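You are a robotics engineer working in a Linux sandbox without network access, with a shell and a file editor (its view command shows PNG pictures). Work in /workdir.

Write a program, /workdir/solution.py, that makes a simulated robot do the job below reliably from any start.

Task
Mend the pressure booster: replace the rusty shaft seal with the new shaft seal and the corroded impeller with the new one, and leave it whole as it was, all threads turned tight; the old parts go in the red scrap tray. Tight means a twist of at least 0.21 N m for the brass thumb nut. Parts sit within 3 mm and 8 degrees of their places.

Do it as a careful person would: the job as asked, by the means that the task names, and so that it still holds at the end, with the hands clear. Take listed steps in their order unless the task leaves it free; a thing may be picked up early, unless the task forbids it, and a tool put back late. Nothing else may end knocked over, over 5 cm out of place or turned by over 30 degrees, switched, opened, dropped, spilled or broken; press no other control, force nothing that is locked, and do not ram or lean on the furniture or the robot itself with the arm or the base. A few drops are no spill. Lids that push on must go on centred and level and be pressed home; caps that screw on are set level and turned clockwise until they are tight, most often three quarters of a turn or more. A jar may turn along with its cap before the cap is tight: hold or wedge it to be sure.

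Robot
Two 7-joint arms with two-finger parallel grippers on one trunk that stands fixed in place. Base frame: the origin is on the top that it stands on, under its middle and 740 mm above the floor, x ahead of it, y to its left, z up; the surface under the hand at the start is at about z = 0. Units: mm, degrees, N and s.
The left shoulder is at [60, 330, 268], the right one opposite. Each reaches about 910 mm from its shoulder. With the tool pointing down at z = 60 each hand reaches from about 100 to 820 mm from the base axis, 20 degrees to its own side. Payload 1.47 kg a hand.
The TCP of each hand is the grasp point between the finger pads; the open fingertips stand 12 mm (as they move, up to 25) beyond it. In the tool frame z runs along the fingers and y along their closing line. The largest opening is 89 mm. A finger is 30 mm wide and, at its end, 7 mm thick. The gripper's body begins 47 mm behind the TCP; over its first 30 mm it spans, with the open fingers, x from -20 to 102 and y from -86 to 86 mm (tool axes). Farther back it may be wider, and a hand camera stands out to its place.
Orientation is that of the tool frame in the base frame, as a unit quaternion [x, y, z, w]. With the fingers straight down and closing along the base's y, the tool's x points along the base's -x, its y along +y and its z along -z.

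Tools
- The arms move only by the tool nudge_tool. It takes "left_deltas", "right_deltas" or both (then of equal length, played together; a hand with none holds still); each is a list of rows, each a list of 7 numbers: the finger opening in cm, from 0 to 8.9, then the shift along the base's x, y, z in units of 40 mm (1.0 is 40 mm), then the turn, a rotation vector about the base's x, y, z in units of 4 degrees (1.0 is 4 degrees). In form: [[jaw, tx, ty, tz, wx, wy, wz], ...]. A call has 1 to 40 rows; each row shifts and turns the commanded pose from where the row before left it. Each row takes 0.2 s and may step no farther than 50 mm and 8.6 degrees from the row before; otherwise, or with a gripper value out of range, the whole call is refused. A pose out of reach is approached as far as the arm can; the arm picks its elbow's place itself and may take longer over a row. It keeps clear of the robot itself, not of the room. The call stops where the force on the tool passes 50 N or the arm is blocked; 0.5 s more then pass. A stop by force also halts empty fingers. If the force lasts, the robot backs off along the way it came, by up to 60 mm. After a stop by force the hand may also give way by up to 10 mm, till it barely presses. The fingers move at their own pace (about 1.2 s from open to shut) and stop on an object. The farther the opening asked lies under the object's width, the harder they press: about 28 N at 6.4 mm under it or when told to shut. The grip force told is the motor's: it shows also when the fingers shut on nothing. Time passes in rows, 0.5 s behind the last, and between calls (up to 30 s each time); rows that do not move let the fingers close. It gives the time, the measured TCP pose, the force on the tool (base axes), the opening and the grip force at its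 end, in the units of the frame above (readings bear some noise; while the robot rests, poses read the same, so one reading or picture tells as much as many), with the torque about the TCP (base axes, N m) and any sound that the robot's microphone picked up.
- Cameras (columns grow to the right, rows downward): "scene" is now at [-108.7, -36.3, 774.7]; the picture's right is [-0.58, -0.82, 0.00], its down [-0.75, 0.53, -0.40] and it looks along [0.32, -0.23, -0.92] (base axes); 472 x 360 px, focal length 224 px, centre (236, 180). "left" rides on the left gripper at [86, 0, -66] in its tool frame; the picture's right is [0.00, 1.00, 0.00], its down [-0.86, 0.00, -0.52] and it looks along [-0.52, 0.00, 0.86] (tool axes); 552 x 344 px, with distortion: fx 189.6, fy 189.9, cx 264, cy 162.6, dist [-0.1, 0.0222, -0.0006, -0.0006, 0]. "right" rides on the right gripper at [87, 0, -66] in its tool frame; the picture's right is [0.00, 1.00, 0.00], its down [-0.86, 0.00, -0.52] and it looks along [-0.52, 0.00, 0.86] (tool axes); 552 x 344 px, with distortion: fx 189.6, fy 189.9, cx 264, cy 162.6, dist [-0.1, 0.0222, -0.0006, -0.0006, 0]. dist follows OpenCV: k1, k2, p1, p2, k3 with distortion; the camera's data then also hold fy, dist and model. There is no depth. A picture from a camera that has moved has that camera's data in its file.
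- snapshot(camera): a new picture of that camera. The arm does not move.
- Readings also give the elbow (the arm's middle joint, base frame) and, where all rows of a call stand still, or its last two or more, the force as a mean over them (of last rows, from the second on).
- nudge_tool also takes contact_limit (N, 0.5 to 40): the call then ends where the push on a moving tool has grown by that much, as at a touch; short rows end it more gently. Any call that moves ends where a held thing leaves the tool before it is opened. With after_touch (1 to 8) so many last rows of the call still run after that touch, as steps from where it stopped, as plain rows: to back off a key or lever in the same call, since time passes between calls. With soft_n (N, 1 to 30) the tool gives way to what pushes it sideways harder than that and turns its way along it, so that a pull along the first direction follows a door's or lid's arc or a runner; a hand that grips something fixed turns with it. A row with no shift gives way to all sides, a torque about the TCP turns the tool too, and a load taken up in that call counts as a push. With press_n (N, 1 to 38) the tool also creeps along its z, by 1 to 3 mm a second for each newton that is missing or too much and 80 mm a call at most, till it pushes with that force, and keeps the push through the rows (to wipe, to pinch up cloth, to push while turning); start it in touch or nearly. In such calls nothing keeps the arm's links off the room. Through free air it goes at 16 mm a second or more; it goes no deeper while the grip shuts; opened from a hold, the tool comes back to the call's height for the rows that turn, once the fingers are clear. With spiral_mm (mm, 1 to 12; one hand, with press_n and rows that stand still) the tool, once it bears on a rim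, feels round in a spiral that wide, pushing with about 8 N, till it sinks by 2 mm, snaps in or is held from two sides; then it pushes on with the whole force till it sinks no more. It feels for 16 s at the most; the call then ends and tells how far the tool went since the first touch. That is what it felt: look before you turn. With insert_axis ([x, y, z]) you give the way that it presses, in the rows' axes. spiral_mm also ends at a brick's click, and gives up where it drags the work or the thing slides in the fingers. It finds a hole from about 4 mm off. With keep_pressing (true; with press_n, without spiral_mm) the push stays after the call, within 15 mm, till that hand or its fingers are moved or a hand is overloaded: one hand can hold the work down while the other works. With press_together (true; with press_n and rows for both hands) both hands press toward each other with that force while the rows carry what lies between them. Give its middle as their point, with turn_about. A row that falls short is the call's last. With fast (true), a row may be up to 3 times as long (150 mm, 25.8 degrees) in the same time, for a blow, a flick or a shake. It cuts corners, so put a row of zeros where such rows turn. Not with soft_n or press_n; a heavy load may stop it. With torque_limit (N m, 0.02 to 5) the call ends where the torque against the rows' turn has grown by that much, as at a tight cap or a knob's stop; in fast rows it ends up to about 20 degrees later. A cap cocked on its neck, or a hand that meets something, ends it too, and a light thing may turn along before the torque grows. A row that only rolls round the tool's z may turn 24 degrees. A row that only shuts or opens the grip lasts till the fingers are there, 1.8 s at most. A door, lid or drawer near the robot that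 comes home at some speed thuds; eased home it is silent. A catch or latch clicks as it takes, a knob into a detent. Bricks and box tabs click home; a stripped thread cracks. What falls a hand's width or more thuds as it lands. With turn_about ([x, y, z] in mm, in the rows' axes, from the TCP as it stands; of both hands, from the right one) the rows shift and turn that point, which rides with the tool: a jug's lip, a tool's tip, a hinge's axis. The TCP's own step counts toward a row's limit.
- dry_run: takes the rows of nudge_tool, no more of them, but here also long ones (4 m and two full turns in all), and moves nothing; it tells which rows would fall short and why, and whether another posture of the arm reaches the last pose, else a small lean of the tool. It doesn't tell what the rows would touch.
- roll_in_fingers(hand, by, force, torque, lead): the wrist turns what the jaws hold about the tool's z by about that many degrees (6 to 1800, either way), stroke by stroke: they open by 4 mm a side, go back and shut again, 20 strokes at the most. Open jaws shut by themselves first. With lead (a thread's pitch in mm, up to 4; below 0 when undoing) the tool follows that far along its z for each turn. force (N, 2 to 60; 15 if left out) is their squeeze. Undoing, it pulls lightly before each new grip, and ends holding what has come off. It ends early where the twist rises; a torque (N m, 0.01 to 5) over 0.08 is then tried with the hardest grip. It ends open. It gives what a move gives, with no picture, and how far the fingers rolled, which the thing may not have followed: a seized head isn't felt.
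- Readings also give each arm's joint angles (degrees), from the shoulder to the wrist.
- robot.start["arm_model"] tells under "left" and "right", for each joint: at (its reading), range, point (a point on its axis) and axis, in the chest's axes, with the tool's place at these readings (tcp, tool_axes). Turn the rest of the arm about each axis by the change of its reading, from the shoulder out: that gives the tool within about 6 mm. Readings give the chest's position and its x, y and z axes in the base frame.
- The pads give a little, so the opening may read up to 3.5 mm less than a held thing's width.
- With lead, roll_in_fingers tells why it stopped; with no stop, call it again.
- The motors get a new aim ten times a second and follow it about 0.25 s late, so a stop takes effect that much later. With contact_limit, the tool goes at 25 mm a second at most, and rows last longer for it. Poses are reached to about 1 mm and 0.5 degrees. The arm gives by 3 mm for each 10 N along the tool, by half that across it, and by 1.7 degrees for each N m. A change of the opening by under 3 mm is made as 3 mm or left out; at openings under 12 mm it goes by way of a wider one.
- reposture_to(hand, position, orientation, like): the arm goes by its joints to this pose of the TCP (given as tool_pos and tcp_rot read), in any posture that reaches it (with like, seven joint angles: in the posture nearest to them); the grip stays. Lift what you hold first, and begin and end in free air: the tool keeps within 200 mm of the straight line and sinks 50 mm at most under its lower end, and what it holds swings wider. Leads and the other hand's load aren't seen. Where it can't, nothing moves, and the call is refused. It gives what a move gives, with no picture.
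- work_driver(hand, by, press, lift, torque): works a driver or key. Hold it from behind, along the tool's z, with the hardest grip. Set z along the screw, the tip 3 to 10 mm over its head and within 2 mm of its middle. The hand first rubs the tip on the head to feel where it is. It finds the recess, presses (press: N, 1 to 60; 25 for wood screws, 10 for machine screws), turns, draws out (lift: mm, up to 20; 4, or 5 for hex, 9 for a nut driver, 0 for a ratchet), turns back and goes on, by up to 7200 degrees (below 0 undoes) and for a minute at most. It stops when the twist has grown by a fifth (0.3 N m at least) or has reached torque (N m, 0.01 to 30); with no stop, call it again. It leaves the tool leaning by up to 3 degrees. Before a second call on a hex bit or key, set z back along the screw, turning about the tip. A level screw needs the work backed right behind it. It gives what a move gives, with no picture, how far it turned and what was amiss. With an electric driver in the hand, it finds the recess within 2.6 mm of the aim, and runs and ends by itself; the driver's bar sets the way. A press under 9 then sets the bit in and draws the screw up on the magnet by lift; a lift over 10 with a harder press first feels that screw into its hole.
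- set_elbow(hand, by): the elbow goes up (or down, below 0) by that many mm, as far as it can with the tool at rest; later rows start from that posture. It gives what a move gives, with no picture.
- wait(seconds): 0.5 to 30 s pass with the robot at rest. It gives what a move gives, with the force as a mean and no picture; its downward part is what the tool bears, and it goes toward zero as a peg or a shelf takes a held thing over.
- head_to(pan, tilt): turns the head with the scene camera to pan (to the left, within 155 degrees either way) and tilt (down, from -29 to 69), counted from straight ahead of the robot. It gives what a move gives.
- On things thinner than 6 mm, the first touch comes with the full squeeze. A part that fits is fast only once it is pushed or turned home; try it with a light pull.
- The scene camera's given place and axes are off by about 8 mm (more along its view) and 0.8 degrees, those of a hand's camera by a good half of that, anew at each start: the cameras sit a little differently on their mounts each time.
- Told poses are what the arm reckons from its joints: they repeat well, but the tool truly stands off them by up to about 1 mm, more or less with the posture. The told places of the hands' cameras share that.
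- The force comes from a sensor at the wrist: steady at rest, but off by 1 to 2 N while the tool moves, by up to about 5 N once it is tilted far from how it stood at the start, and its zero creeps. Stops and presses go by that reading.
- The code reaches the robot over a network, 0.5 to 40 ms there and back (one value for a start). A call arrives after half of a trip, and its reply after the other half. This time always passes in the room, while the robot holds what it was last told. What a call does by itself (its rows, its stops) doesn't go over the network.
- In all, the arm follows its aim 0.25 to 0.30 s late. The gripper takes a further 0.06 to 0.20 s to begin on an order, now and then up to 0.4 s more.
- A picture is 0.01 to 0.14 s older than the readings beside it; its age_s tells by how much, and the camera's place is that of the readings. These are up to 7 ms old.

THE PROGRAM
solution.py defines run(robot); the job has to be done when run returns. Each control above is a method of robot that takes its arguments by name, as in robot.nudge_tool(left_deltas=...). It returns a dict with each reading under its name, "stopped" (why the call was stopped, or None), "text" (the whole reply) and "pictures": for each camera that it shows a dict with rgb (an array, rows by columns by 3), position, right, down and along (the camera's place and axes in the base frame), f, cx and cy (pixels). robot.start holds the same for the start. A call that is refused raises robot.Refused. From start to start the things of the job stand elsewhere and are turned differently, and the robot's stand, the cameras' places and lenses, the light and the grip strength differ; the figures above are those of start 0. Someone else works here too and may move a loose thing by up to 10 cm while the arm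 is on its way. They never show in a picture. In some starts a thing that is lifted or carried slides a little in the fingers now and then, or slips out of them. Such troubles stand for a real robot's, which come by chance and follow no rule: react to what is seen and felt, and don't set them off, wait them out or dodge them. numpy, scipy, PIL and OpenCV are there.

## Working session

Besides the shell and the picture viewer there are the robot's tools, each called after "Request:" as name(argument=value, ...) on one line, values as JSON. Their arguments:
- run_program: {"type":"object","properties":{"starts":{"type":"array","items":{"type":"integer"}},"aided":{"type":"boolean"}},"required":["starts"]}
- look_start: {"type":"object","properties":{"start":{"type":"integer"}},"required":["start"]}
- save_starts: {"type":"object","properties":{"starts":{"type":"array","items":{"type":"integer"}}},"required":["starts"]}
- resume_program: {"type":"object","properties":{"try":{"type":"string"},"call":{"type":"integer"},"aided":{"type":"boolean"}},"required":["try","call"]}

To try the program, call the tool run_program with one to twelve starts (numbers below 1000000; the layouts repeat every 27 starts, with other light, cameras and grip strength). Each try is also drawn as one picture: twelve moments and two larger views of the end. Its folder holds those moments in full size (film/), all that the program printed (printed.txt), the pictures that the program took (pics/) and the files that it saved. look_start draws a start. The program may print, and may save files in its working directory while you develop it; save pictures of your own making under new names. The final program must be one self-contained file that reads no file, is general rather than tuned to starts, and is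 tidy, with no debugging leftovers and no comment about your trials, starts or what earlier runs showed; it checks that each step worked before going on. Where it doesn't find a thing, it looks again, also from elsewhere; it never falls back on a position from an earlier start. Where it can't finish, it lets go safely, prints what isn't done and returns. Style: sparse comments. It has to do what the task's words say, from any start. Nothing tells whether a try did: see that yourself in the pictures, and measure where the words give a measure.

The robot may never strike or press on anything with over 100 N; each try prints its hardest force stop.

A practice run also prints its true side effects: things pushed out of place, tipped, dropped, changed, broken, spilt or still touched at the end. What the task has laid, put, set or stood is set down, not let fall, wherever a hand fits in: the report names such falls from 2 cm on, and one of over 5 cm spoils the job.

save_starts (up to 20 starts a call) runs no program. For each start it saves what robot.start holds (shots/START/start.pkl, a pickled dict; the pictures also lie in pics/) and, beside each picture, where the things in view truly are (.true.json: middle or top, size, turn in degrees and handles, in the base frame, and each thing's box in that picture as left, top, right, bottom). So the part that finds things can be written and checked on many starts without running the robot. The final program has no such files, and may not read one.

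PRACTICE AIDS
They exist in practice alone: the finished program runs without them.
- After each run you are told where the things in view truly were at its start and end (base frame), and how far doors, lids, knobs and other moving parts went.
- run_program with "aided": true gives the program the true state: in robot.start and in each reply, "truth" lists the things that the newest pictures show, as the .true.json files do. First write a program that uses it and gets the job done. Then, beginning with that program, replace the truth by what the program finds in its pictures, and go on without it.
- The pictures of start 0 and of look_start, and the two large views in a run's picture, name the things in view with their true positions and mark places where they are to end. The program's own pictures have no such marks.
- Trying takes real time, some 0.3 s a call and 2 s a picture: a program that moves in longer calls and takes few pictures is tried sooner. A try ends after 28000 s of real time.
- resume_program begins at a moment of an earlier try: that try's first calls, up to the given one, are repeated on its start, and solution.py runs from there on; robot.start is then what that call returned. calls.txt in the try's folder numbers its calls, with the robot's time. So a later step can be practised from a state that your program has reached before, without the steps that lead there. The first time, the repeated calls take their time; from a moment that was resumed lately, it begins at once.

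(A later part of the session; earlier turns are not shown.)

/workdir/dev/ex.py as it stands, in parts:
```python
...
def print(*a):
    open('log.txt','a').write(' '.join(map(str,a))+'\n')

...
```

```bash
cd /workdir; cat src/g_bench.py; sed -n 140,156p src/h_job.py
```

```text
# ---- What is where ----

# width: across the grip; tips: height of the fingertips over the underside; grips: the hand's headings on it;
# carried_at: the hand's height on the way; is_inverted: tells from a view whether the held part is upside down
Kind = namedtuple('Kind', 'radius height width tips grips carried_at is_inverted', defaults=[None])
TURNS, QUARTERS = np.arange(0, 360, 10), np.arange(0, 360, 90)
LEANS = (0, 10, 18, 25, 32, 40, -10, -20, -30, -40, -50)
NUTS = Kind(14, 15, 26, 2, TURNS, 240, nut_is_inverted)
SEALS = Kind(14, 22, 27, 5, TURNS, 230, seal_is_inverted)
IMPELLERS = Kind(36, 20, 20, 10, QUARTERS, 235)
CAPSIZED_IMPELLERS = Kind(36, 20, 71, 6, TURNS, 235)
CASINGS = Kind(75, 80, 38, 57, np.arange(18, 360, 36), 282)
LOOKOUTS = ([(170, -130, 0), (230, -130, -170), (310, 100, 0), (300, 400, 20), (200, 540, 20), (30, 560, 100)],
            [(120, -250, -90), (330, -100, -60), (130, 0, -10), (-20, 130, -150), (260, 280, -30), (-130, 420, 170)])


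class Part:
    def __init__(self, name, kind, shapes, lying_shape, least, pose=None):
        self.name, self.upright_kind, self.shapes, self.lying_shape, self.pose = name, kind, shapes, lying_shape, pose
        self.lost = self.strayed = self.lying = self.propped = False
        self.least = least  # the likeness from which it counts as seen
        self.hold = None  # the hand's heading relative to the part, and its lean

    @property
    def kind(self):
        return CAPSIZED_IMPELLERS if self.lying and self.upright_kind is IMPELLERS else self.upright_kind

    @property
    def on_side(self):
        return self.lying and self.kind is not CAPSIZED_IMPELLERS

    @property
    def on_pump(self):
        return self.pose[2] >= CASING_SEAT

    @property
    def opening(self):
        return self.kind.width + 13

    @property
    def grips(self):
        if self.propped:
            return TURNS[np.abs(wrap(TURNS, 180)) < 15]
        return TURNS[np.abs(wrap(TURNS, 90)) < 25] if self.on_side else self.kind.grips

    def is_at(self, pose):
        return length((self.pose - pose)[:2]) < 4 and self.on_pump

    def grasp(self, pose, turn, lean):
        return reaching(pose[:3] + self.kind.tips * UP, pose[3] + turn, lean, self.kind.width)


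def lift_from(pose):
    """How far a part has to go straight up from a pose to be free."""
    return STUD_TOP + 15 - pose[2] if pose[2] >= CASING_SEAT else 30 * (pose[2] == TRAY_FLOOR)


def within(places, pose, half_size):
    return (np.abs(turned(places[..., :2] - pose[:2], -pose[3])) < half_size).all(-1)


def best(found, least):
    score, pose = max(found, key=lambda f: f[0], default=(0, None))
    return pose if score > least else None


class Bench:
    def __init__(self, robot):
        self.robot, self.arm, self.parts = robot, None, []

    def head_views(self):
        yield View(self.robot.start['pictures']['scene'])
        for pan in (0, 90, -90):
            self.robot.head_to(pan=pan, tilt=69)
            yield View(self.robot.snapshot(camera='scene')['pictures']['scene'])

    def look_from(self, places):
        arm, views = self.arm, []
        arm.rise()
        for x, y, heading in places:
            pose = Pose(np.array([x, y, TRAVEL_Z]), heading)
            if arm.room.clearance(pose, 40, [])[0] > 10 and arm.travel(pose):
                views.append(arm.look())
        return views

    def look_closely(self, part, place):
        """Views of a place from three sides, from as low as there is room however the part lies."""
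        arm, others, views = self.arm, self.obstacles(part, place), []
        headings = bearing(place[:2] - foot(arm.hand)) + np.arange(-130, 140, 20)
        heading, lean, height = grid(headings, LEANS, 2 * part.kind.radius + np.array([32, 80, 140])).reshape(-1, 3).T
        poses = reaching(place[:3], heading, lean).backed_to(place[2] + height)
        cost = np.where(arm.room.clearance(poses, 40, others) > 8, height / 2 + np.abs(lean), np.inf)
        cost += 300 * arm.room.hides(place[:3] + part.kind.height * UP, poses, others)
        for _ in range(8):
            i = cost.argmin()
            pose = poses.take(i)
            if len(views) < 3 and np.isfinite(cost[i]) and arm.hover(pose):
                arm.descend(pose)
                views.append(arm.look())
            cost += np.maximum(0, 110 - np.abs(wrap(heading - pose.heading)))
            cost[i] = np.inf
        return views

    def look_round(self):
        for lookouts in LOOKOUTS:
            yield self.look_from(np.array(lookouts) * [1, SIDE[self.arm.hand], SIDE[self.arm.hand]])

    def find_pump(self):
        pump = next((p for p in map(sight_pump, self.head_views()) if p is not None), None)
        if pump is None:
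            raise Failed('the pump was not found')
        if not self.arm:
            self.arm, self.idle = (Arm(self.robot, h) for h in sorted(SIDE, key=lambda h: length(foot(h) - pump[:2])))
        arm, views = self.arm, []
        self.idle.park()
        arm.move(40)
        for turns in ((-135, -45, 45, 135), (100, 0, -100)):
            for turn in turns:
                heading = bearing(pump[:2] - foot(arm.hand)) + turn
                aside, z = (0, TRAVEL_Z) if abs(turn) > 90 else (-20, 265)
                if arm.swing_to(Pose(at_height(pump[:2] + aside * direction(heading), z), heading, 0)):
                    views.append(arm.look())
            fit = calibrate(views, pump)
            if fit:
                arm.mount, self.pump = fit
                arm.room = Room(arm.hand, self.pump, balls(self.idle.hand, self.idle['joint angles'][None], 89))
                return views
        raise Failed("the pump's nuts were not made out")

    def survey(self):
        views = self.find_pump()
        self.studs = [np.r_[stud, 0] for stud in placed(at_height(STUDS, NUT_SEAT), self.pump)]
        self.nuts = [Part('nut', NUTS, NUT, LYING_NUT, 1.55, stud) for stud in self.studs]
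        self.casing = Part('casing', CASINGS, CASING, None, 1.45, self.seat(CASING_SEAT))
        self.old_impeller = Part('old impeller', IMPELLERS, *impeller_shapes('green'), 1.1, self.seat(IMPELLER_SEAT))
        self.old_seal = Part('rusty seal', SEALS, RUSTY_SEAL, LYING_RUSTY_SEAL, 1.3, self.seat(SEAL_SEAT))
        self.new_impeller = Part('new impeller', IMPELLERS, *impeller_shapes('brass'), 1.1)
        self.new_seal = Part('new seal', SEALS, SEAL, LYING_SEAL, 1.5)
        self.parts = [*self.nuts, self.casing, self.old_impeller, self.old_seal, self.new_impeller, self.new_seal]
        for more in self.look_round():
            views += more
            if self.see_tray(views) and all(self.see(part, views, self.pump, 500) for part in self.parts[-2:]):
                break
        else:
            raise Failed('the scrap tray and the new parts were not all found')
        self.find_leaflet(views)
        self.map_clutter(views)

    def find_leaflet(self, views):
        leaflet = best(search(views, LEAFLET, self.pump, 500, 8), 1.1)
        if leaflet is None:
            leaflet = best(search(list(self.head_views()), LEAFLET, self.pump, 500, 8), 1.0)
        if leaflet is not None:
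            sheet = on_leaflet(block((-64, -86, 0), (265, 338, 0)))
            for clouds in (self.arm.room.fixed, self.arm.room.tall):
                clouds.append(placed(np.vstack([sheet, block((-32, -86, 0), (165, 338, 0))]), leaflet))

    def map_clutter(self, views):
        self.cells = self.pump[:3] + grid(np.arange(-500, 500, 5), np.arange(-650, 650, 5), [3])[:, :, 0]
        share, seen = bareness(views, self.cells)
        self.bare = share >= 0.5
        on_bench = self.arm.room.inside(SET_DOWN_ZONE, self.cells) > -45
        blobs = ndimage.label((share < 0.3) & (seen > 1) & on_bench)[0]
        known = blobs[self.distance(self.arm.room.fixed + self.loose()) < 15]
        clutter = self.cells[(blobs > 0) & ~np.isin(blobs, known)]
        self.arm.room.fixed += [at_height(clutter, z) for z in (15, 42)]

    def seat(self, z):
        """A pose on the pump's axis; the flats of the shaft stand across the side outlet."""
        return self.pump + [0, 0, z, 90 * (z == IMPELLER_SEAT)]

    def correct(self, stud, off):
        """Shifts a stud to where it was felt, and the pump by this stud's share."""
        stud[:2] += off
        for pose in [part.pose for part in self.parts if part.is_at(self.pump)] + [self.pump]:
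            pose[:2] += off / len(STUDS)

    def in_tray(self, pose):
        return within(pose, self.tray, TRAY_SIZE)

    def is_scrapped(self, part):
        return within(part.pose, self.tray, np.subtract(TRAY_SIZE, 0.8 * part.kind.radius))

    def loose(self, but=None):
        drums = [drum(p.pose[:2], p.kind.radius, p.pose[2], p.pose[2] + p.kind.height)
                 for p in self.parts if p is not but and not p.on_pump]
        return drums + [placed(oblong(*TRAY_SIZE, 28, 24)[:, 0], self.tray)]

    def obstacles(self, part, place):
        """The other loose things, and what is on the pump unless the place is one of the pump's own."""
        clouds = self.loose(part)
        if place[2] < CASING_SEAT or min(length((place - own)[:2]) for own in [self.pump, *self.studs]) > 5:
            clouds.append(drum(self.pump[:2], 5, SEAL_SEAT, SHAFT_TOP))
            for other in (p for p in self.parts if p is not part and p.on_pump):
                top = other.pose[2] + other.kind.height
                sizes = [(12, top), (50, top - 36)] if other.kind is CASINGS else [(other.kind.radius - 3, top - 4)]
                clouds += [drum(other.pose[:2], radius, other.pose[2], z) for radius, z in sizes]
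        return clouds

    def distance(self, clouds):
        points = np.vstack(clouds)
        tree = cKDTree(np.unique(points[points[:, 2] < 400, :2].round(), axis=0))
        return np.minimum(tree.query(self.cells[..., :2], distance_upper_bound=200)[0], 200)

    def ways_out(self, part):
        """The short shifts along which a part gets farthest from all that stands round it, the best first."""
        points, ways = np.vstack(self.arm.room.fixed + self.loose(part)), at_height(45 * direction(TURNS[::2]), 0)
        gaps = cKDTree(points[points[:, 2] < 60]).query(part.pose[:3] + np.multiply.outer([0.2, 0.5, 1], ways))[0]
        return ways[np.argsort(-gaps.prod(0))[:8]]

    def free_spots(self, part, most=6, apart=70):
        """Places on the bare bench for a part, the handiest first; the best one for the casing is kept free."""
        xy, others, room = self.cells[..., :2], self.loose(part), self.arm.room
        if part is not self.casing and self.casing.on_pump and self.old_impeller.on_pump:
            others += [drum(spot[:2], CASINGS.radius, 0, CASINGS.height) for spot in self.free_spots(self.casing, 1)]
        gap = np.minimum(5 * ndimage.distance_transform_edt(self.bare), self.distance(room.fixed + others))
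        gap, reach, margin = gap - part.kind.radius, length(xy - foot(room.hand)), room.inside(SET_DOWN_ZONE, xy)
        merit = np.minimum(gap, 50) + np.minimum(margin, 110) / 3 - length(xy - self.pump[:2]) / 10
        merit[(gap < 12) | (reach < 215) | (reach > 620) | (margin < part.kind.radius / 1.5)] = -np.inf
        found, turns = [], TURNS[::3]
        while len(found) < most and np.isfinite(merit.max()):
            spot = np.r_[xy.reshape(-1, 2)[merit.argmax()], 0, 0]
            handy = (room.clearance(part.grasp(spot, turns, 0 * turns), part.opening, others) > 14).sum() > 2
            if handy:
                found.append(spot)
            merit[length(xy - spot[:2]) < (apart if handy else 20)] = -np.inf
        return found

    def tray_spots(self, part):
        x, y = (32, 8) if part.upright_kind is IMPELLERS else (48, 23)
        places = [np.r_[p, 0] for p in placed(grid([-x, x], [0, -y, y], [TRAY_FLOOR]).reshape(-1, 3), self.tray)]
        others = [p for p in self.parts if p is not part and self.in_tray(p.pose)]
        return [s for s in places if all(length((s - p.pose)[:2]) > p.kind.radius + 30 for p in others)]

    def see_tray(self, views):
        pose = best(search(views, TRAY, self.pump, 600, 12), 1.4)
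        if pose is not None:
            self.tray = pose
        return pose is not None

    def find_tray(self):
        if not any(map(self.see_tray, chain([[self.arm.look()]], self.look_round()))):
            raise Failed('the scrap tray was not found')

    def vacant(self, part, places):
        """Whether no other part is known to be there."""
        others = [p for p in self.parts if p is not part and p.pose is not None and not p.is_at(self.pump)]
        return np.all([length((places - p.pose)[..., :3]) > min(p.kind.radius + 8, 50) for p in others], 0)

    def sightings(self, part, views, centre, reach, tries=4):
        step = 2.5 if reach < 200 or part.kind.radius < 20 else 5
        found = search(views, part.shapes, centre, reach, step, min(len(views), 2), tries)
        return [(score, pose) for score, pose in found if self.vacant(part, pose)]

    def see(self, part, views, centre, reach):
        """Updates the part's pose from these views; tells whether it was there."""
        found = self.sightings(part, views, centre, reach)
        pose = best([(score + 0.4 * (length((pose - centre)[:2]) < 4), pose) for score, pose in found], part.least)
        if pose is not None:
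            part.pose = refined(views[0], part.shapes[-1], pose) if len(views) == 1 else pose
        return pose is not None

    def resting_places(self, part):
        """Where a lost part may lie: the middle and the reach of each level."""
        levels = [(self.pump, 600), (self.seat(SEAL_SEAT - 2), 72), (self.casing.pose + [0, 0, 52, 0], 52)]
        if part.kind is NUTS:
            return levels + [(stud + [0, 0, THREAD, 0], 3) for stud in self.studs]
        return levels + [(self.seat(z), 3) for z in range(SEAL_SEAT + 2, STUD_TOP + 2, 4)]

    def examine(self, part, place):
        """Looks closely whether and how the part lies near a place."""
        views, places = self.look_closely(part, place), []
        if len(views) < 2:
            return False
        for centre, reach in self.resting_places(part):
            near = around(np.r_[place[:2], centre[2], 0], 16, 2)
            places.append(near[(length((near - centre)[:, :2]) < 1.45 * reach) & (abs(centre[2] - place[2]) < 15)])
        places = np.vstack(places)
        places[:, 2] = np.max([places[:, 2], TRAY_FLOOR * self.in_tray(places), 10 * within(places, self.pump, 80)], 0)
        places = places[self.vacant(part, places)]
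        fits = [match(views, shape, places) for shape in (part.shapes[-1], part.lying_shape) if shape]
        if part.upright_kind is IMPELLERS:
            score, pose = match_propped(views, part.lying_shape, fits[0][1])
            fits.append((score - 0.25, pose))  # so free a fit has to be clearly the better one
        way = int(np.argmax([score for score, _ in fits]))
        if fits[way][0] < min(part.least, 1.3):
            return False
        part.pose, part.lying, part.propped, part.lost, part.strayed = fits[way][1], way > 0, way > 1, False, True
        return True

    def seek(self, part):
        """Looks for a part all round the place where it was last, then over the whole bench."""
        headings = bearing(part.pose[:2] - foot(self.arm.hand)) + np.array([-120, -40, 40, 120])
        views = self.look_from(at_height(part.pose[:2] - 20 * direction(headings), headings))
        ruled_out = np.vstack(self.arm.room.fixed)
        ruled_out = ruled_out[(ruled_out[:, 2] < 55) & ~within(ruled_out, self.pump, 90)] * [1, 1, 0]
        for more in chain([[]], self.look_round()):
            views += more
            found = [f for level in self.resting_places(part) if views for f in self.sightings(part, views, *level, 12)]
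            for _ in range(3):
                place = best([f for f in found if length(ruled_out - f[1][:3]).min() > 9], 0.7)
                if place is None:
                    break
                if self.examine(part, place):
                    return
                ruled_out = np.vstack([ruled_out, place[:3]])
        raise Failed(f'the {part.name} was not found')


        raise Failed(f'there is no room to put the {part.name}')

    def in_hand(self, part, view):
        """The pose that the held part should have and the one that it has."""
        hand, shape = self.arm.pose, part.shapes[-1]
        nominal = np.r_[hand.point - part.grasp(np.zeros(4), *part.hold).point, hand.heading - part.hold[0]]
        turns = np.arange(-12, 13) if part.kind is CASINGS else [0]
        poses = nominal + grid([0], [0], np.arange(-16, 4, 0.5), turns).reshape(-1, 4)
        pose = poses[likeness([view], shape._replace(spots=shape.spots[:1]), poses).argmax()]
        return nominal, pose + snap_to_edges(view, lambda c: placed(shape.edges, pose + c), [0.5, 0.5, 3, 3])

    def slide(self, part):
        """How far the held part has sunk and turned in the fingers."""
        if part.lying:
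            return 0, 0
        nominal, pose = self.in_hand(part, self.arm.look())
        return nominal[2] - pose[2], (pose[3] - nominal[3]) * (part.kind is CASINGS)
```

```bash
cd /workdir; python3 - <<'E'
import cv2,numpy as np
ims=[]
for n in (255,265,276,286,301,303):
    im=cv2.imread('runs/047_start58041/pics/%03d_left.png'%n); cv2.putText(im,str(n),(5,20),0,0.7,(0,255,255),2); ims.append(im)
cv2.imwrite('v/a.png',np.vstack([np.hstack(ims[i:i+2]) for i in (0,2,4)]))
E
```

```text
(no output)
```

View /workdir/v/a.png

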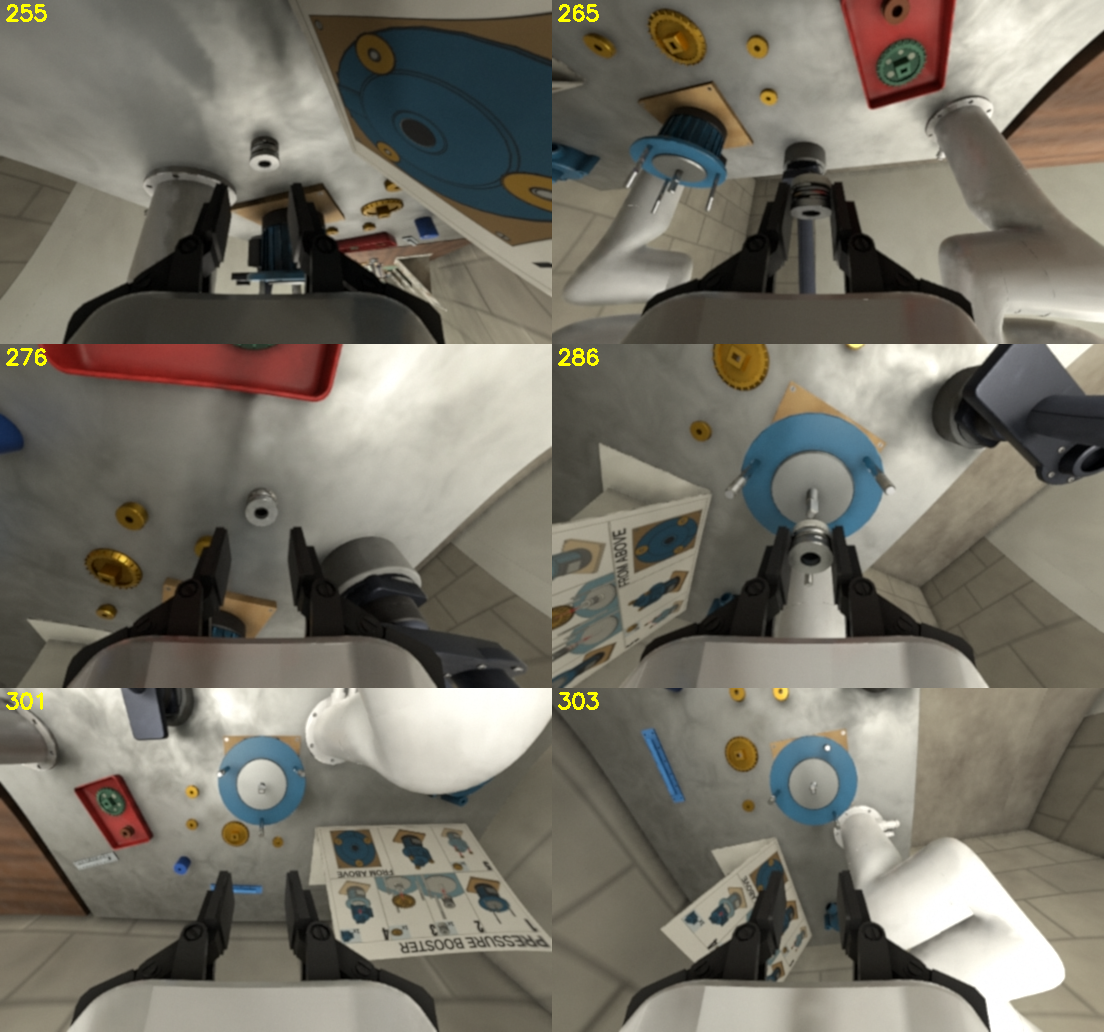

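```bash
cd /workdir; cp solution.py keep_047_solution.py; cat > solution.py <<'E'
def run(robot):
    print(robot.start['text'])
    r = robot.snapshot(camera='left')
    print(r.get('truth'))
    r = robot.snapshot(camera='scene')
    print([t for t in r.get('truth', []) if 'seal' in str(t)])
E
```

```text
(no output)
```

Request:
resume_program(try="047_start58041", call=247, aided=true)

```text
start 58041: the program ran to its end; ended at 586 s after 2 calls; force stops 0; side effects: pump seal is still touched; picture: runs/048_start58041/film.png
truly, at the start (base frame, mm): new shaft seal middle [198.0, 363.0, 11.0], turned 67.0 degrees; new impeller middle [293.0, 111.0, 10.0], turned -3.0 degrees; booster casing middle [147.0, 180.0, 152.0], turned -90.0 degrees; brass thumb nut middle [210.0, 180.0, 172.0], turned -90.0 degrees; brass thumb nut middle [120.0, 235.0, 172.0], turned -90.0 degrees; brass thumb nut middle [120.0, 125.0, 172.0], turned -90.0 degrees; pump scrap top [231.0, -182.0, 4.0], turned -77.0 degrees; booster leaflet middle [360.0, 529.0, 133.0], turned -88.0 degrees; blue float middle [378.0, -40.0, 21.0], turned -79.0 degrees; blue nozzle strip middle [478.0, 100.0, 8.0], turned -92.0 degrees; red scrap tray middle [231.0, -182.0, 14.0], turned -77.0 degrees
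truly, at the end (base frame, mm): new shaft seal middle [150.0, 177.0, 160.0], turned 14.0 degrees; new impeller middle [293.0, 111.0, 10.0], turned -3.0 degrees; booster casing middle [124.0, 625.0, 40.0], turned 40.0 degrees; brass thumb nut middle [182.0, 21.0, 8.0], turned 138.0 degrees; brass thumb nut middle [312.0, 221.0, 8.0], turned -141.0 degrees; brass thumb nut middle [262.0, 6.0, 8.0], turned -166.0 degrees; rusty shaft seal middle [279.0, -170.0, 15.0], turned -25.0 degrees; corroded impeller middle [201.0, -190.0, 14.0], turned -70.0 degrees; pump scrap top [231.0, -182.0, 4.0], turned -77.0 degrees; blue float middle [378.0, -40.0, 21.0], turned -79.0 degrees; blue nozzle strip middle [478.0, 100.0, 8.0], turned -92.0 degrees; red scrap tray middle [231.0, -182.0, 14.0], turned -77.0 degrees; booster leaflet middle [360.0, 529.0, 133.0], turned -88.0 degrees
433.0]
right_tool_pos: [390.5, -329.3, 498.3]
right_tcp_rot: [0.707, 0.708, 0.0, 0.0]
right_force: [0.1, 0.6, -0.4]
right_mean force: [0.07, 0.76, -0.53]
right_torque: [-0.07, 0.02, 0.0]
right_finger_gap: 88.9
right_gripper_force: 0.1
right_joint angles: [0.9, -19.0, -0.5, 90.3, -0.2, 108.6, -89.8]
right_elbow: [15.0, -330.9, 561.9]
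left joints allow a turn about the tool's z of: [240.0, -170.0]
the left tool went since the first touch: [-0.2, 0.2, -42.6]
chest position: [0.1, 0.0, 268.0]
chest axes: [[1.0, 0.0, 0.0], [0.0, 1.0, 0.0], [0.0, 0.0, 1.0]]
head pan, tilt: [7.0, 67.1]
stopped in row 3 (left hand): it sank and bears again, or is held from two sides; the commanded pose is now the measured one
[{'name': 'new shaft seal', 'centre': [150.0, 177.0, 160.0], 'size': [28.0, 27.0, 22.0], 'yaw': 14.0, 'tilt': 23, 'foot_top_z': [143.0, 177.0]}, {'name': 'new impeller', 'centre': [293.0, 111.0, 10.0], 'size': [72.0, 72.0, 20.0], 'yaw': -3.0, 'tilt': 0, 'foot_top_z': [0.0, 20.0]}, {'name': 'booster casing', 'centre': [124.0, 625.0, 40.0], 'size': [133.0, 150.0, 80.0], 'yaw': 40.0, 'tilt': 0, 'foot_top_z': [0.0, 80.0]}, {'name': 'brass thumb nut', 'centre': [182.0, 21.0, 8.0], 'size': [28.0, 28.0, 15.0], 'yaw': 138.0, 'tilt': 0, 'foot_top_z': [0.0, 15.0]}, {'name': 'brass thumb nut', 'centre': [312.0, 221.0, 8.0], 'size': [28.0, 28.0, 15.0], 'yaw': -141.0, 'tilt': 0, 'foot_top_z': [0.0, 15.0]}, {'name': 'brass thumb nut', 'centre': [262.0, 6.0, 8.0], 'size': [28.0, 28.0, 15.0], 'yaw': -166.0, 'tilt': 0, 'foot_top_z': [0.0, 15.0]}, {'name': 'pump scrap', 'top': [231.0, -182.0, 4.0], 'size': [114.0, 164.0], 'yaw': -77.0}, {'name': 'blue float', 'centre': [378.0, -40.0, 21.0], 'size': [36.0, 36.0, 42.0], 'yaw': -79.0, 'tilt': 0, 'foot_top_z': [0.0, 42.0]}, {'name': 'blue nozzle strip', 'centre': [478.0, 100.0, 8.0], 'size': [156.0, 28.0, 15.0], 'yaw': -92.0, 'tilt': 0, 'foot_top_z': [0.0, 15.0]}, {'name': 'red scrap tray', 'centre': [231.0, -182.0, 14.0], 'size': [120.0, 170.0, 28.0], 'yaw': -77.0, 'tilt': 0, 'foot_top_z': [0.0, 28.0]}, {'name': 'booster leaflet', 'centre': [360.0, 529.0, 133.0], 'size': [420.0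, 193.0, 265.0], 'yaw': -88.0, 'tilt': 0, 'foot_top_z': [0.0, 265.0]}]
[{'name': 'new shaft seal', 'centre': [150.0, 177.0, 160.0], 'size': [28.0, 27.0, 22.0], 'yaw': 14.0, 'tilt': 23, 'foot_top_z': [143.0, 177.0]}, {'name': 'rusty shaft seal', 'centre': [279.0, -170.0, 15.0], 'size': [28.0, 27.0, 22.0], 'yaw': -25.0, 'tilt': 0, 'foot_top_z': [4.0, 26.0]}]
```

```bash
cd /workdir; head -16 runs/048_start58041/printed.txt; ls runs/048_start58041/pics | tail; cp $(ls runs/048_start58041/pics/*left.png | sort | tail -1) v/b.png
```

```text
t: 585.9
left_tool_pos: [148.7, 179.7, 142.7]
left_tcp_rot: [0.87, -0.492, -0.002, -0.004]
left_force: [0.0, -0.1, 1.1]
left_mean force: [-0.16, 0.7, 13.96]
left_torque: [0.02, 0.03, 0.01]
left_finger_gap: 26.1
left_gripper_force: 23.0
left_joint angles: [57.6, -66.5, 2.5, 176.3, 2.1, 70.8, -1.2]
left_elbow: [-74.9, 538.0, 433.0]
right_tool_pos: [390.5, -329.3, 498.3]
right_tcp_rot: [0.707, 0.708, 0.0, 0.0]
right_force: [0.1, 0.6, -0.4]
right_mean force: [0.07, 0.76, -0.53]
right_torque: [-0.07, 0.02, 0.0]
right_finger_gap: 88.9
293_left.json
293_left.png
294_scene.json
294_scene.png
```

View /workdir/v/b.png

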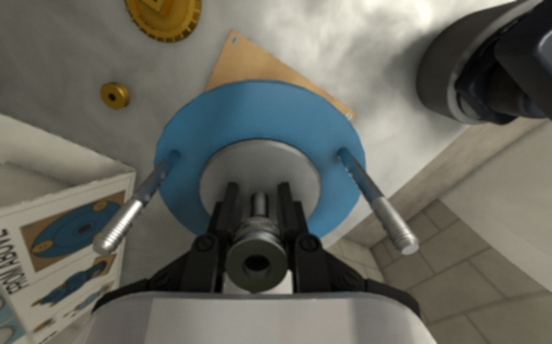

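Request:
resume_program(try="047_start58041", call=245, aided=true)

```text
start 58041: the program ran to its end; ended at 578 s after 2 calls; force stops 0; side effects: pump seal is still touched; picture: runs/049_start58041/film.png
truly, at the start (base frame, mm): new shaft seal middle [198.0, 363.0, 11.0], turned 67.0 degrees; new impeller middle [293.0, 111.0, 10.0], turned -3.0 degrees; booster casing middle [147.0, 180.0, 152.0], turned -90.0 degrees; brass thumb nut middle [210.0, 180.0, 172.0], turned -90.0 degrees; brass thumb nut middle [120.0, 235.0, 172.0], turned -90.0 degrees; brass thumb nut middle [120.0, 125.0, 172.0], turned -90.0 degrees; pump scrap top [231.0, -182.0, 4.0], turned -77.0 degrees; booster leaflet middle [360.0, 529.0, 133.0], turned -88.0 degrees; blue float middle [378.0, -40.0, 21.0], turned -79.0 degrees; blue nozzle strip middle [478.0, 100.0, 8.0], turned -92.0 degrees; red scrap tray middle [231.0, -182.0, 14.0], turned -77.0 degrees
truly, at the end (base frame, mm): new shaft seal middle [150.0, 178.0, 167.0], turned 2.0 degrees; new impeller middle [293.0, 111.0, 10.0], turned -3.0 degrees; booster casing middle [124.0, 625.0, 40.0], turned 40.0 degrees; brass thumb nut middle [182.0, 21.0, 8.0], turned 138.0 degrees; brass thumb nut middle [312.0, 221.0, 8.0], turned -141.0 degrees; brass thumb nut middle [262.0, 6.0, 8.0], turned -166.0 degrees; rusty shaft seal middle [279.0, -170.0, 15.0], turned -25.0 degrees; corroded impeller middle [201.0, -190.0, 14.0], turned -70.0 degrees; pump scrap top [231.0, -182.0, 4.0], turned -77.0 degrees; blue float middle [378.0, -40.0, 21.0], turned -79.0 degrees; blue nozzle strip middle [478.0, 100.0, 8.0], turned -92.0 degrees; red scrap tray middle [231.0, -182.0, 14.0],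 turned -77.0 degrees; booster leaflet middle [360.0, 529.0, 133.0], turned -88.0 degrees
.8, -68.0, 1.8, 169.8, 1.4, 78.4, -1.4]
left_elbow: [-76.0, 542.2, 425.9]
right_tool_pos: [390.5, -329.4, 498.3]
right_tcp_rot: [0.706, 0.708, 0.0, 0.0]
right_force: [0.0, 0.8, -0.6]
right_torque: [-0.11, 0.01, 0.0]
right_finger_gap: 88.9
right_gripper_force: 0.0
right_joint angles: [0.9, -19.0, -0.5, 90.3, -0.2, 108.6, -89.8]
right_elbow: [15.0, -331.2, 562.0]
left joints allow a turn about the tool's z of: [150.0, -160.0]
chest position: [0.1, 0.0, 268.0]
chest axes: [[1.0, 0.0, 0.0], [0.0, 1.0, 0.0], [0.0, 0.0, 1.0]]
head pan, tilt: [7.0, 67.1]
stopped in row 8 (left hand): the force on the tool changed by as much as was asked; the commanded pose now lies on the row's line, as far along as the tool got
[{'name': 'new shaft seal', 'centre': [150.0, 178.0, 167.0], 'size': [28.0, 27.0, 22.0], 'yaw': 2.0, 'tilt': 0, 'foot_top_z': [156.0, 178.0]}, {'name': 'new impeller', 'centre': [293.0, 111.0, 10.0], 'size': [72.0, 72.0, 20.0], 'yaw': -3.0, 'tilt': 0, 'foot_top_z': [0.0, 20.0]}, {'name': 'booster casing', 'centre': [124.0, 625.0, 40.0], 'size': [133.0, 150.0, 80.0], 'yaw': 40.0, 'tilt': 0, 'foot_top_z': [0.0, 80.0]}, {'name': 'brass thumb nut', 'centre': [182.0, 21.0, 8.0], 'size': [28.0, 28.0, 15.0], 'yaw': 138.0, 'tilt': 0, 'foot_top_z': [0.0, 15.0]}, {'name': 'brass thumb nut', 'centre': [312.0, 221.0, 8.0], 'size': [28.0, 28.0, 15.0], 'yaw': -141.0, 'tilt': 0, 'foot_top_z': [0.0, 15.0]}, {'name': 'brass thumb nut', 'centre': [262.0, 6.0, 8.0], 'size': [28.0, 28.0, 15.0], 'yaw': -166.0, 'tilt': 0, 'foot_top_z': [0.0, 15.0]}, {'name': 'pump scrap', 'top': [231.0, -182.0, 4.0], 'size': [114.0, 164.0], 'yaw': -77.0}, {'name': 'blue float', 'centre': [378.0, -40.0, 21.0], 'size': [36.0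, 36.0, 42.0], 'yaw': -79.0, 'tilt': 0, 'foot_top_z': [0.0, 42.0]}, {'name': 'blue nozzle strip', 'centre': [478.0, 100.0, 8.0], 'size': [156.0, 28.0, 15.0], 'yaw': -92.0, 'tilt': 0, 'foot_top_z': [0.0, 15.0]}, {'name': 'red scrap tray', 'centre': [231.0, -182.0, 14.0], 'size': [120.0, 170.0, 28.0], 'yaw': -77.0, 'tilt': 0, 'foot_top_z': [0.0, 28.0]}, {'name': 'booster leaflet', 'centre': [360.0, 529.0, 133.0], 'size': [420.0, 193.0, 265.0], 'yaw': -88.0, 'tilt': 0, 'foot_top_z': [0.0, 265.0]}]
[{'name': 'new shaft seal', 'centre': [150.0, 178.0, 167.0], 'size': [28.0, 27.0, 22.0], 'yaw': 2.0, 'tilt': 0, 'foot_top_z': [156.0, 178.0]}, {'name': 'rusty shaft seal', 'centre': [279.0, -170.0, 15.0], 'size': [28.0, 27.0, 22.0], 'yaw': -25.0, 'tilt': 0, 'foot_top_z': [4.0, 26.0]}]
```

```bash
cd /workdir; ./build.sh final; head -8 runs/049_start58041/printed.txt; cat build.sh lg; ls dev; grep -h "insert" runs/045_start260/log.txt | head -24 | cut -c1-260; ls runs/*/log.txt | wc -l; cat dev/resume.py
```

```text
t: 578.2
left_tool_pos: [148.7, 179.6, 185.5]
left_tcp_rot: [0.868, -0.497, 0.001, -0.003]
left_force: [0.0, 0.1, -0.3]
left_torque: [0.04, 0.03, 0.01]
left_finger_gap: 27.7
left_gripper_force: 16.6
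left_joint angles: [57.8, -68.0, 1.8, 169.8, 1.4, 78.4, -1.4]
#!/bin/sh
cd /workdir; cat src/*.py > solution.py; [ "$1" = final ] || cat dev/debug.py >> solution.py; python3 -c "exec(open('solution.py').read())"
#!/bin/sh
# lg run from to  : condensed log between call numbers
awk -v a=$2 -v b=$3 '/^[0-9]+ /{n=$1} n>=a&&n<=b' /workdir/runs/$1/log.txt | grep -v ^STATE | grep -vE '> search [0-9]+ 3( |$)' | sed -E 's/^([0-9]+) [a-z_.]*\.([a-z_]+\.[a-z_]+\.[a-z_]+) /\1 \2 /; s/; the commanded pose is now the measured one//; s/, / /g; s/stopped in row ([0-9]+) \((left|right) hand\):/STOP\1/; s/the force on the tool changed by as much as was asked/touch/; s/np.int64//g; s/ q7 -?[0-9]+//; s/brass thumb //; s/^([0-9]+) [a-z_.]*\.([a-z_]+\.[a-z_]+)\.move/\1 \2/; s/\.move//; s/^ +/ /' | cut -c1-${4:-200}
cal.py
data.py
debug.py
draw_test.py
ed.py
ex.py
find_test.py
kin.py
lay.py
layouts.json
lies.py
mounts.json
plan_test.py
prop_test.py
reach_map.py
reach_map2.py
reach_map3.py
replay.py
resume.py
scatter.py
seek_test.py
shape.py
show.py
slips.py
src_024
stats.py
survey_test.py
tip_test.py
twist.py
unused.py
230 attempt.fit.insert.move 552.7 [148.6, 180.2, 216.0] F [0.2, 0.1, -0.2] Tz 0.01 gap 27.5 N17 q7 -2
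231 attempt.fit.insert.slide.look SNAP
232 attempt.fit.insert.settle.move 553.9 [147.4, 180.0, 194.2] F [0.2, 0.4, -0.1] Tz 0.01 gap 27.5 N16 q7 -2
233 attempt.fit.insert.settle.move 554.6 [148.7, 180.0, 195.3] F [0.3, 0.3, -0.3] Tz 0.00 gap 27.5 N17 q7 -2
234 attempt.fit.insert.touch.move 557.2 [148.7, 180.1, 183.0] F [0.4, -0.1, 0.3] Tz 0.00 gap 27.5 N16 q7 -2 stopped in row 10 (left hand): the force on the tool changed by as much as was asked; the commanded pose now lies on the row's line, as far along as the
235 attempt.fit.insert.move 558.5 [148.7, 180.1, 183.0] F [0.3, 0.2, 0.3] Tz 0.00 gap 27.5 N28 q7 -2
236 attempt.fit.insert.press.move 567.8 [148.3, 180.3, 145.7] F [-0.3, 0.6, 0.6] Tz 0.00 gap 27.5 N27 q7 -3 the left tool went since the first touch: [-0.2, 0.3, -36.9] stopped in row 3 (left hand): it sank and bears again, or is held from two sides; the comma
255 attempt.fit.insert.move 603.4 [151.5, 179.5, 224.0] F [0.0, -0.2, -1.0] Tz -0.01 gap 19.8 N17 q7 45
256 attempt.fit.insert.slide.look SNAP
257 attempt.fit.insert.settle.move 604.6 [152.0, 180.4, 204.2] F [0.7, 0.0, -0.5] Tz 0.00 gap 19.8 N17 q7 44
258 attempt.fit.insert.settle.move 605.4 [152.0, 180.8, 203.3] F [0.0, -0.2, -0.9] Tz -0.01 gap 19.8 N17 q7 45
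259 attempt.fit.insert.touch.move 610.1 [151.4, 180.2, 175.0] F [-0.3, -0.1, 0.8] Tz -0.01 gap 19.8 N17 q7 44 stopped in row 21 (left hand): the force on the tool changed by as much as was asked; the commanded pose now lies on the row's line, as far along as t
277 attempt.fit.insert.move 646.2 [148.2, 179.7, 291.3] F [0.2, 0.0, -4.2] Tz -0.01 gap 38.1 N17 q7 4
278 attempt.fit.insert.slide.look SNAP
279 attempt.fit.insert.settle.move 647.4 [148.1, 180.7, 270.0] F [0.0, 0.2, -3.7] Tz 0.00 gap 38.1 N17 q7 4
280 attempt.fit.insert.settle.move 648.2 [148.2, 179.8, 269.3] F [0.6, 0.3, -4.5] Tz -0.01 gap 38.1 N17 q7 4
281 attempt.fit.insert.touch.move 656.7 [148.4, 180.1, 208.6] F [0.0, 0.1, -4.5] Tz -0.01 gap 38.1 N16 q7 4
282 attempt.fit.insert.touch.move 660.0 [148.7, 180.0, 193.0] F [-0.1, 0.0, -2.7] Tz 0.00 gap 38.1 N17 q7 3 stopped in row 13 (left hand): the force on the tool changed by as much as was asked; the commanded pose now lies on the row's line, as far along as the
303 attempt.screw_on.insert.move 695.4 [210.2, 180.3, 236.7] F [0.7, 0.4, -0.6] Tz -0.01 gap 26.9 N17 q7 0
304 attempt.screw_on.insert.slide.look SNAP
305 attempt.screw_on.insert.settle.move 696.7 [209.9, 179.8, 214.7] F [-0.1, 0.1, -0.7] Tz -0.01 gap 26.9 N16 q7 0
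306 attempt.screw_on.insert.touch.move 699.7 [209.8, 180.1, 198.1] F [0.5, 0.4, 0.2] Tz 0.00 gap 25.9 N15 q7 0 stopped in row 13 (left hand): the force on the tool changed by as much as was asked; the commanded pose now lies on the row's line, as far along as 
343 attempt.screw_on.insert.move 801.9 [121.6, 232.0, 239.1] F [0.7, -0.4, 0.2] Tz 0.00 gap 27.5 N16 q7 -2
344 attempt.screw_on.insert.slide.look SNAP
179
"resume.py RUN call 'code' : solution.py that goes on from that call; code sets things up (j,b), may call go(step index)"
import sys,re,pickle,base64,zlib,json; sys.path.insert(0,'/workdir/dev')
from replay import *
run,call,code=sys.argv[1],int(sys.argv[2]),sys.argv[3]
j=replay(run); b=j.bench; L=open(f'/workdir/runs/{run}/log.txt').read().split('\n')
mount=[s for s in snaps(run) if s['mount']][-1]['mount']
n0=len(Room(b.arm.hand,b.pump,(np.zeros((1,len(hand_balls(9))+sum(map(len,LINK_BALLS.values())),3)),np.ones(99)*9)).fixed)
names={'new impeller':b.new_impeller,'new shaft seal':b.new_seal,'rusty shaft seal':b.old_seal,'corroded impeller':b.old_impeller,'casing':b.casing}
k=0; state=None
for l in L:
    m=re.match(r'(\d+) ',l)
    if m and int(m[1])>call: break
    if '> feel_nut' in l and k<3: b.correct(b.studs[k],np.array(eval(l.split('feel_nut')[1]))); k+=1
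    if m and 'unscrew.set_down.release' in l: b.nuts[k-1].pose=np.r_[eval(re.search(r'\[.*?\]',l)[0])[:2],0,0]
    m=re.match(r'\s+# (.*?) (\[.*?\]) (\S+)',l)
    if m:
        for n,p in names.items():
            if m[1].endswith(n):
                c=np.array(eval(m[2]),float); z=c[2]-p.kind.height/2
                if z<50: p.pose=np.r_[c[:2],4*b.in_tray(c),float(m[3])]
                else: p.pose=b.seat(SEAL_SEAT if p.kind is SEALS else IMPELLER_SEAT if p.kind is IMPELLERS else CASING_SEAT)
    if l.startswith('STATE'): state=json.loads(l[6:])
poses=state or [p.pose.tolist() for p in b.parts]; print(np.array(poses))
S=dict(hand=b.arm.hand,pump=b.pump.tolist(),mount=mount,tray=b.tray.tolist(),bare=b.bare.tolist(),studs=np.array(b.studs).tolist(),extra=[c.round().astype(int).tolist() for c in b.arm.room.fixed[n0:]],poses=poses,cell=b.cells[0,0].tolist())
blob=base64.b64encode(zlib.compress(json.dumps(S).encode())).decode()
open('/workdir/solution.py','w').write(src()+open('/workdir/dev/debug.py').read()+f'''
import base64,zlib
def run(robot):
    S=_json.loads(zlib.decompress(base64.b64decode("{blob}")))
    spy=_Spy(robot); j=spy.job=Job(spy); b=j.bench; A=np.array
    b.arm,b.idle=(Arm(spy,h) for h in sorted(SIDE,key=lambda h:h!=S['hand'])); arm=b.arm
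    b.pump,arm.mount,b.tray,b.bare=A(S['pump']),A(S['mount']),A(S['tray']),A(S['bare'])
    arm.room=Room(arm.hand,b.pump,balls(b.idle.hand,b.idle['joint angles'][None],89))
    arm.room.fixed+=[A(c,float).reshape(-1,3) for c in S['extra']]; arm.room.tall+=[A(c,float) for c in S['extra'][:-2]]
    b.cells=A(S['cell'])+grid(np.arange(0,1000,5),np.arange(0,1300,5),[0])[:,:,0]
    P=dict(find_pump=list,look_round=lambda:[[]],see_tray=lambda *a:1,see=lambda *a:1,find_leaflet=len,map_clutter=len)
    b.__dict__.update(P); b.survey()
    for k in P: del b.__dict__[k]
    b.studs=list(A(S['studs']))
    for p,q in zip(b.parts,S['poses']): p.pose=A(q)
    def go(first,last=99):
        for name,*step in list(j.steps())[first:last]:
            if not j.attempt(name,*step): return print('Not done',name)
        print('done')
    try: exec({code!r},{{**globals(),**locals()}})
    except Exception: _log(_tb.format_exc()); raise
''')
```

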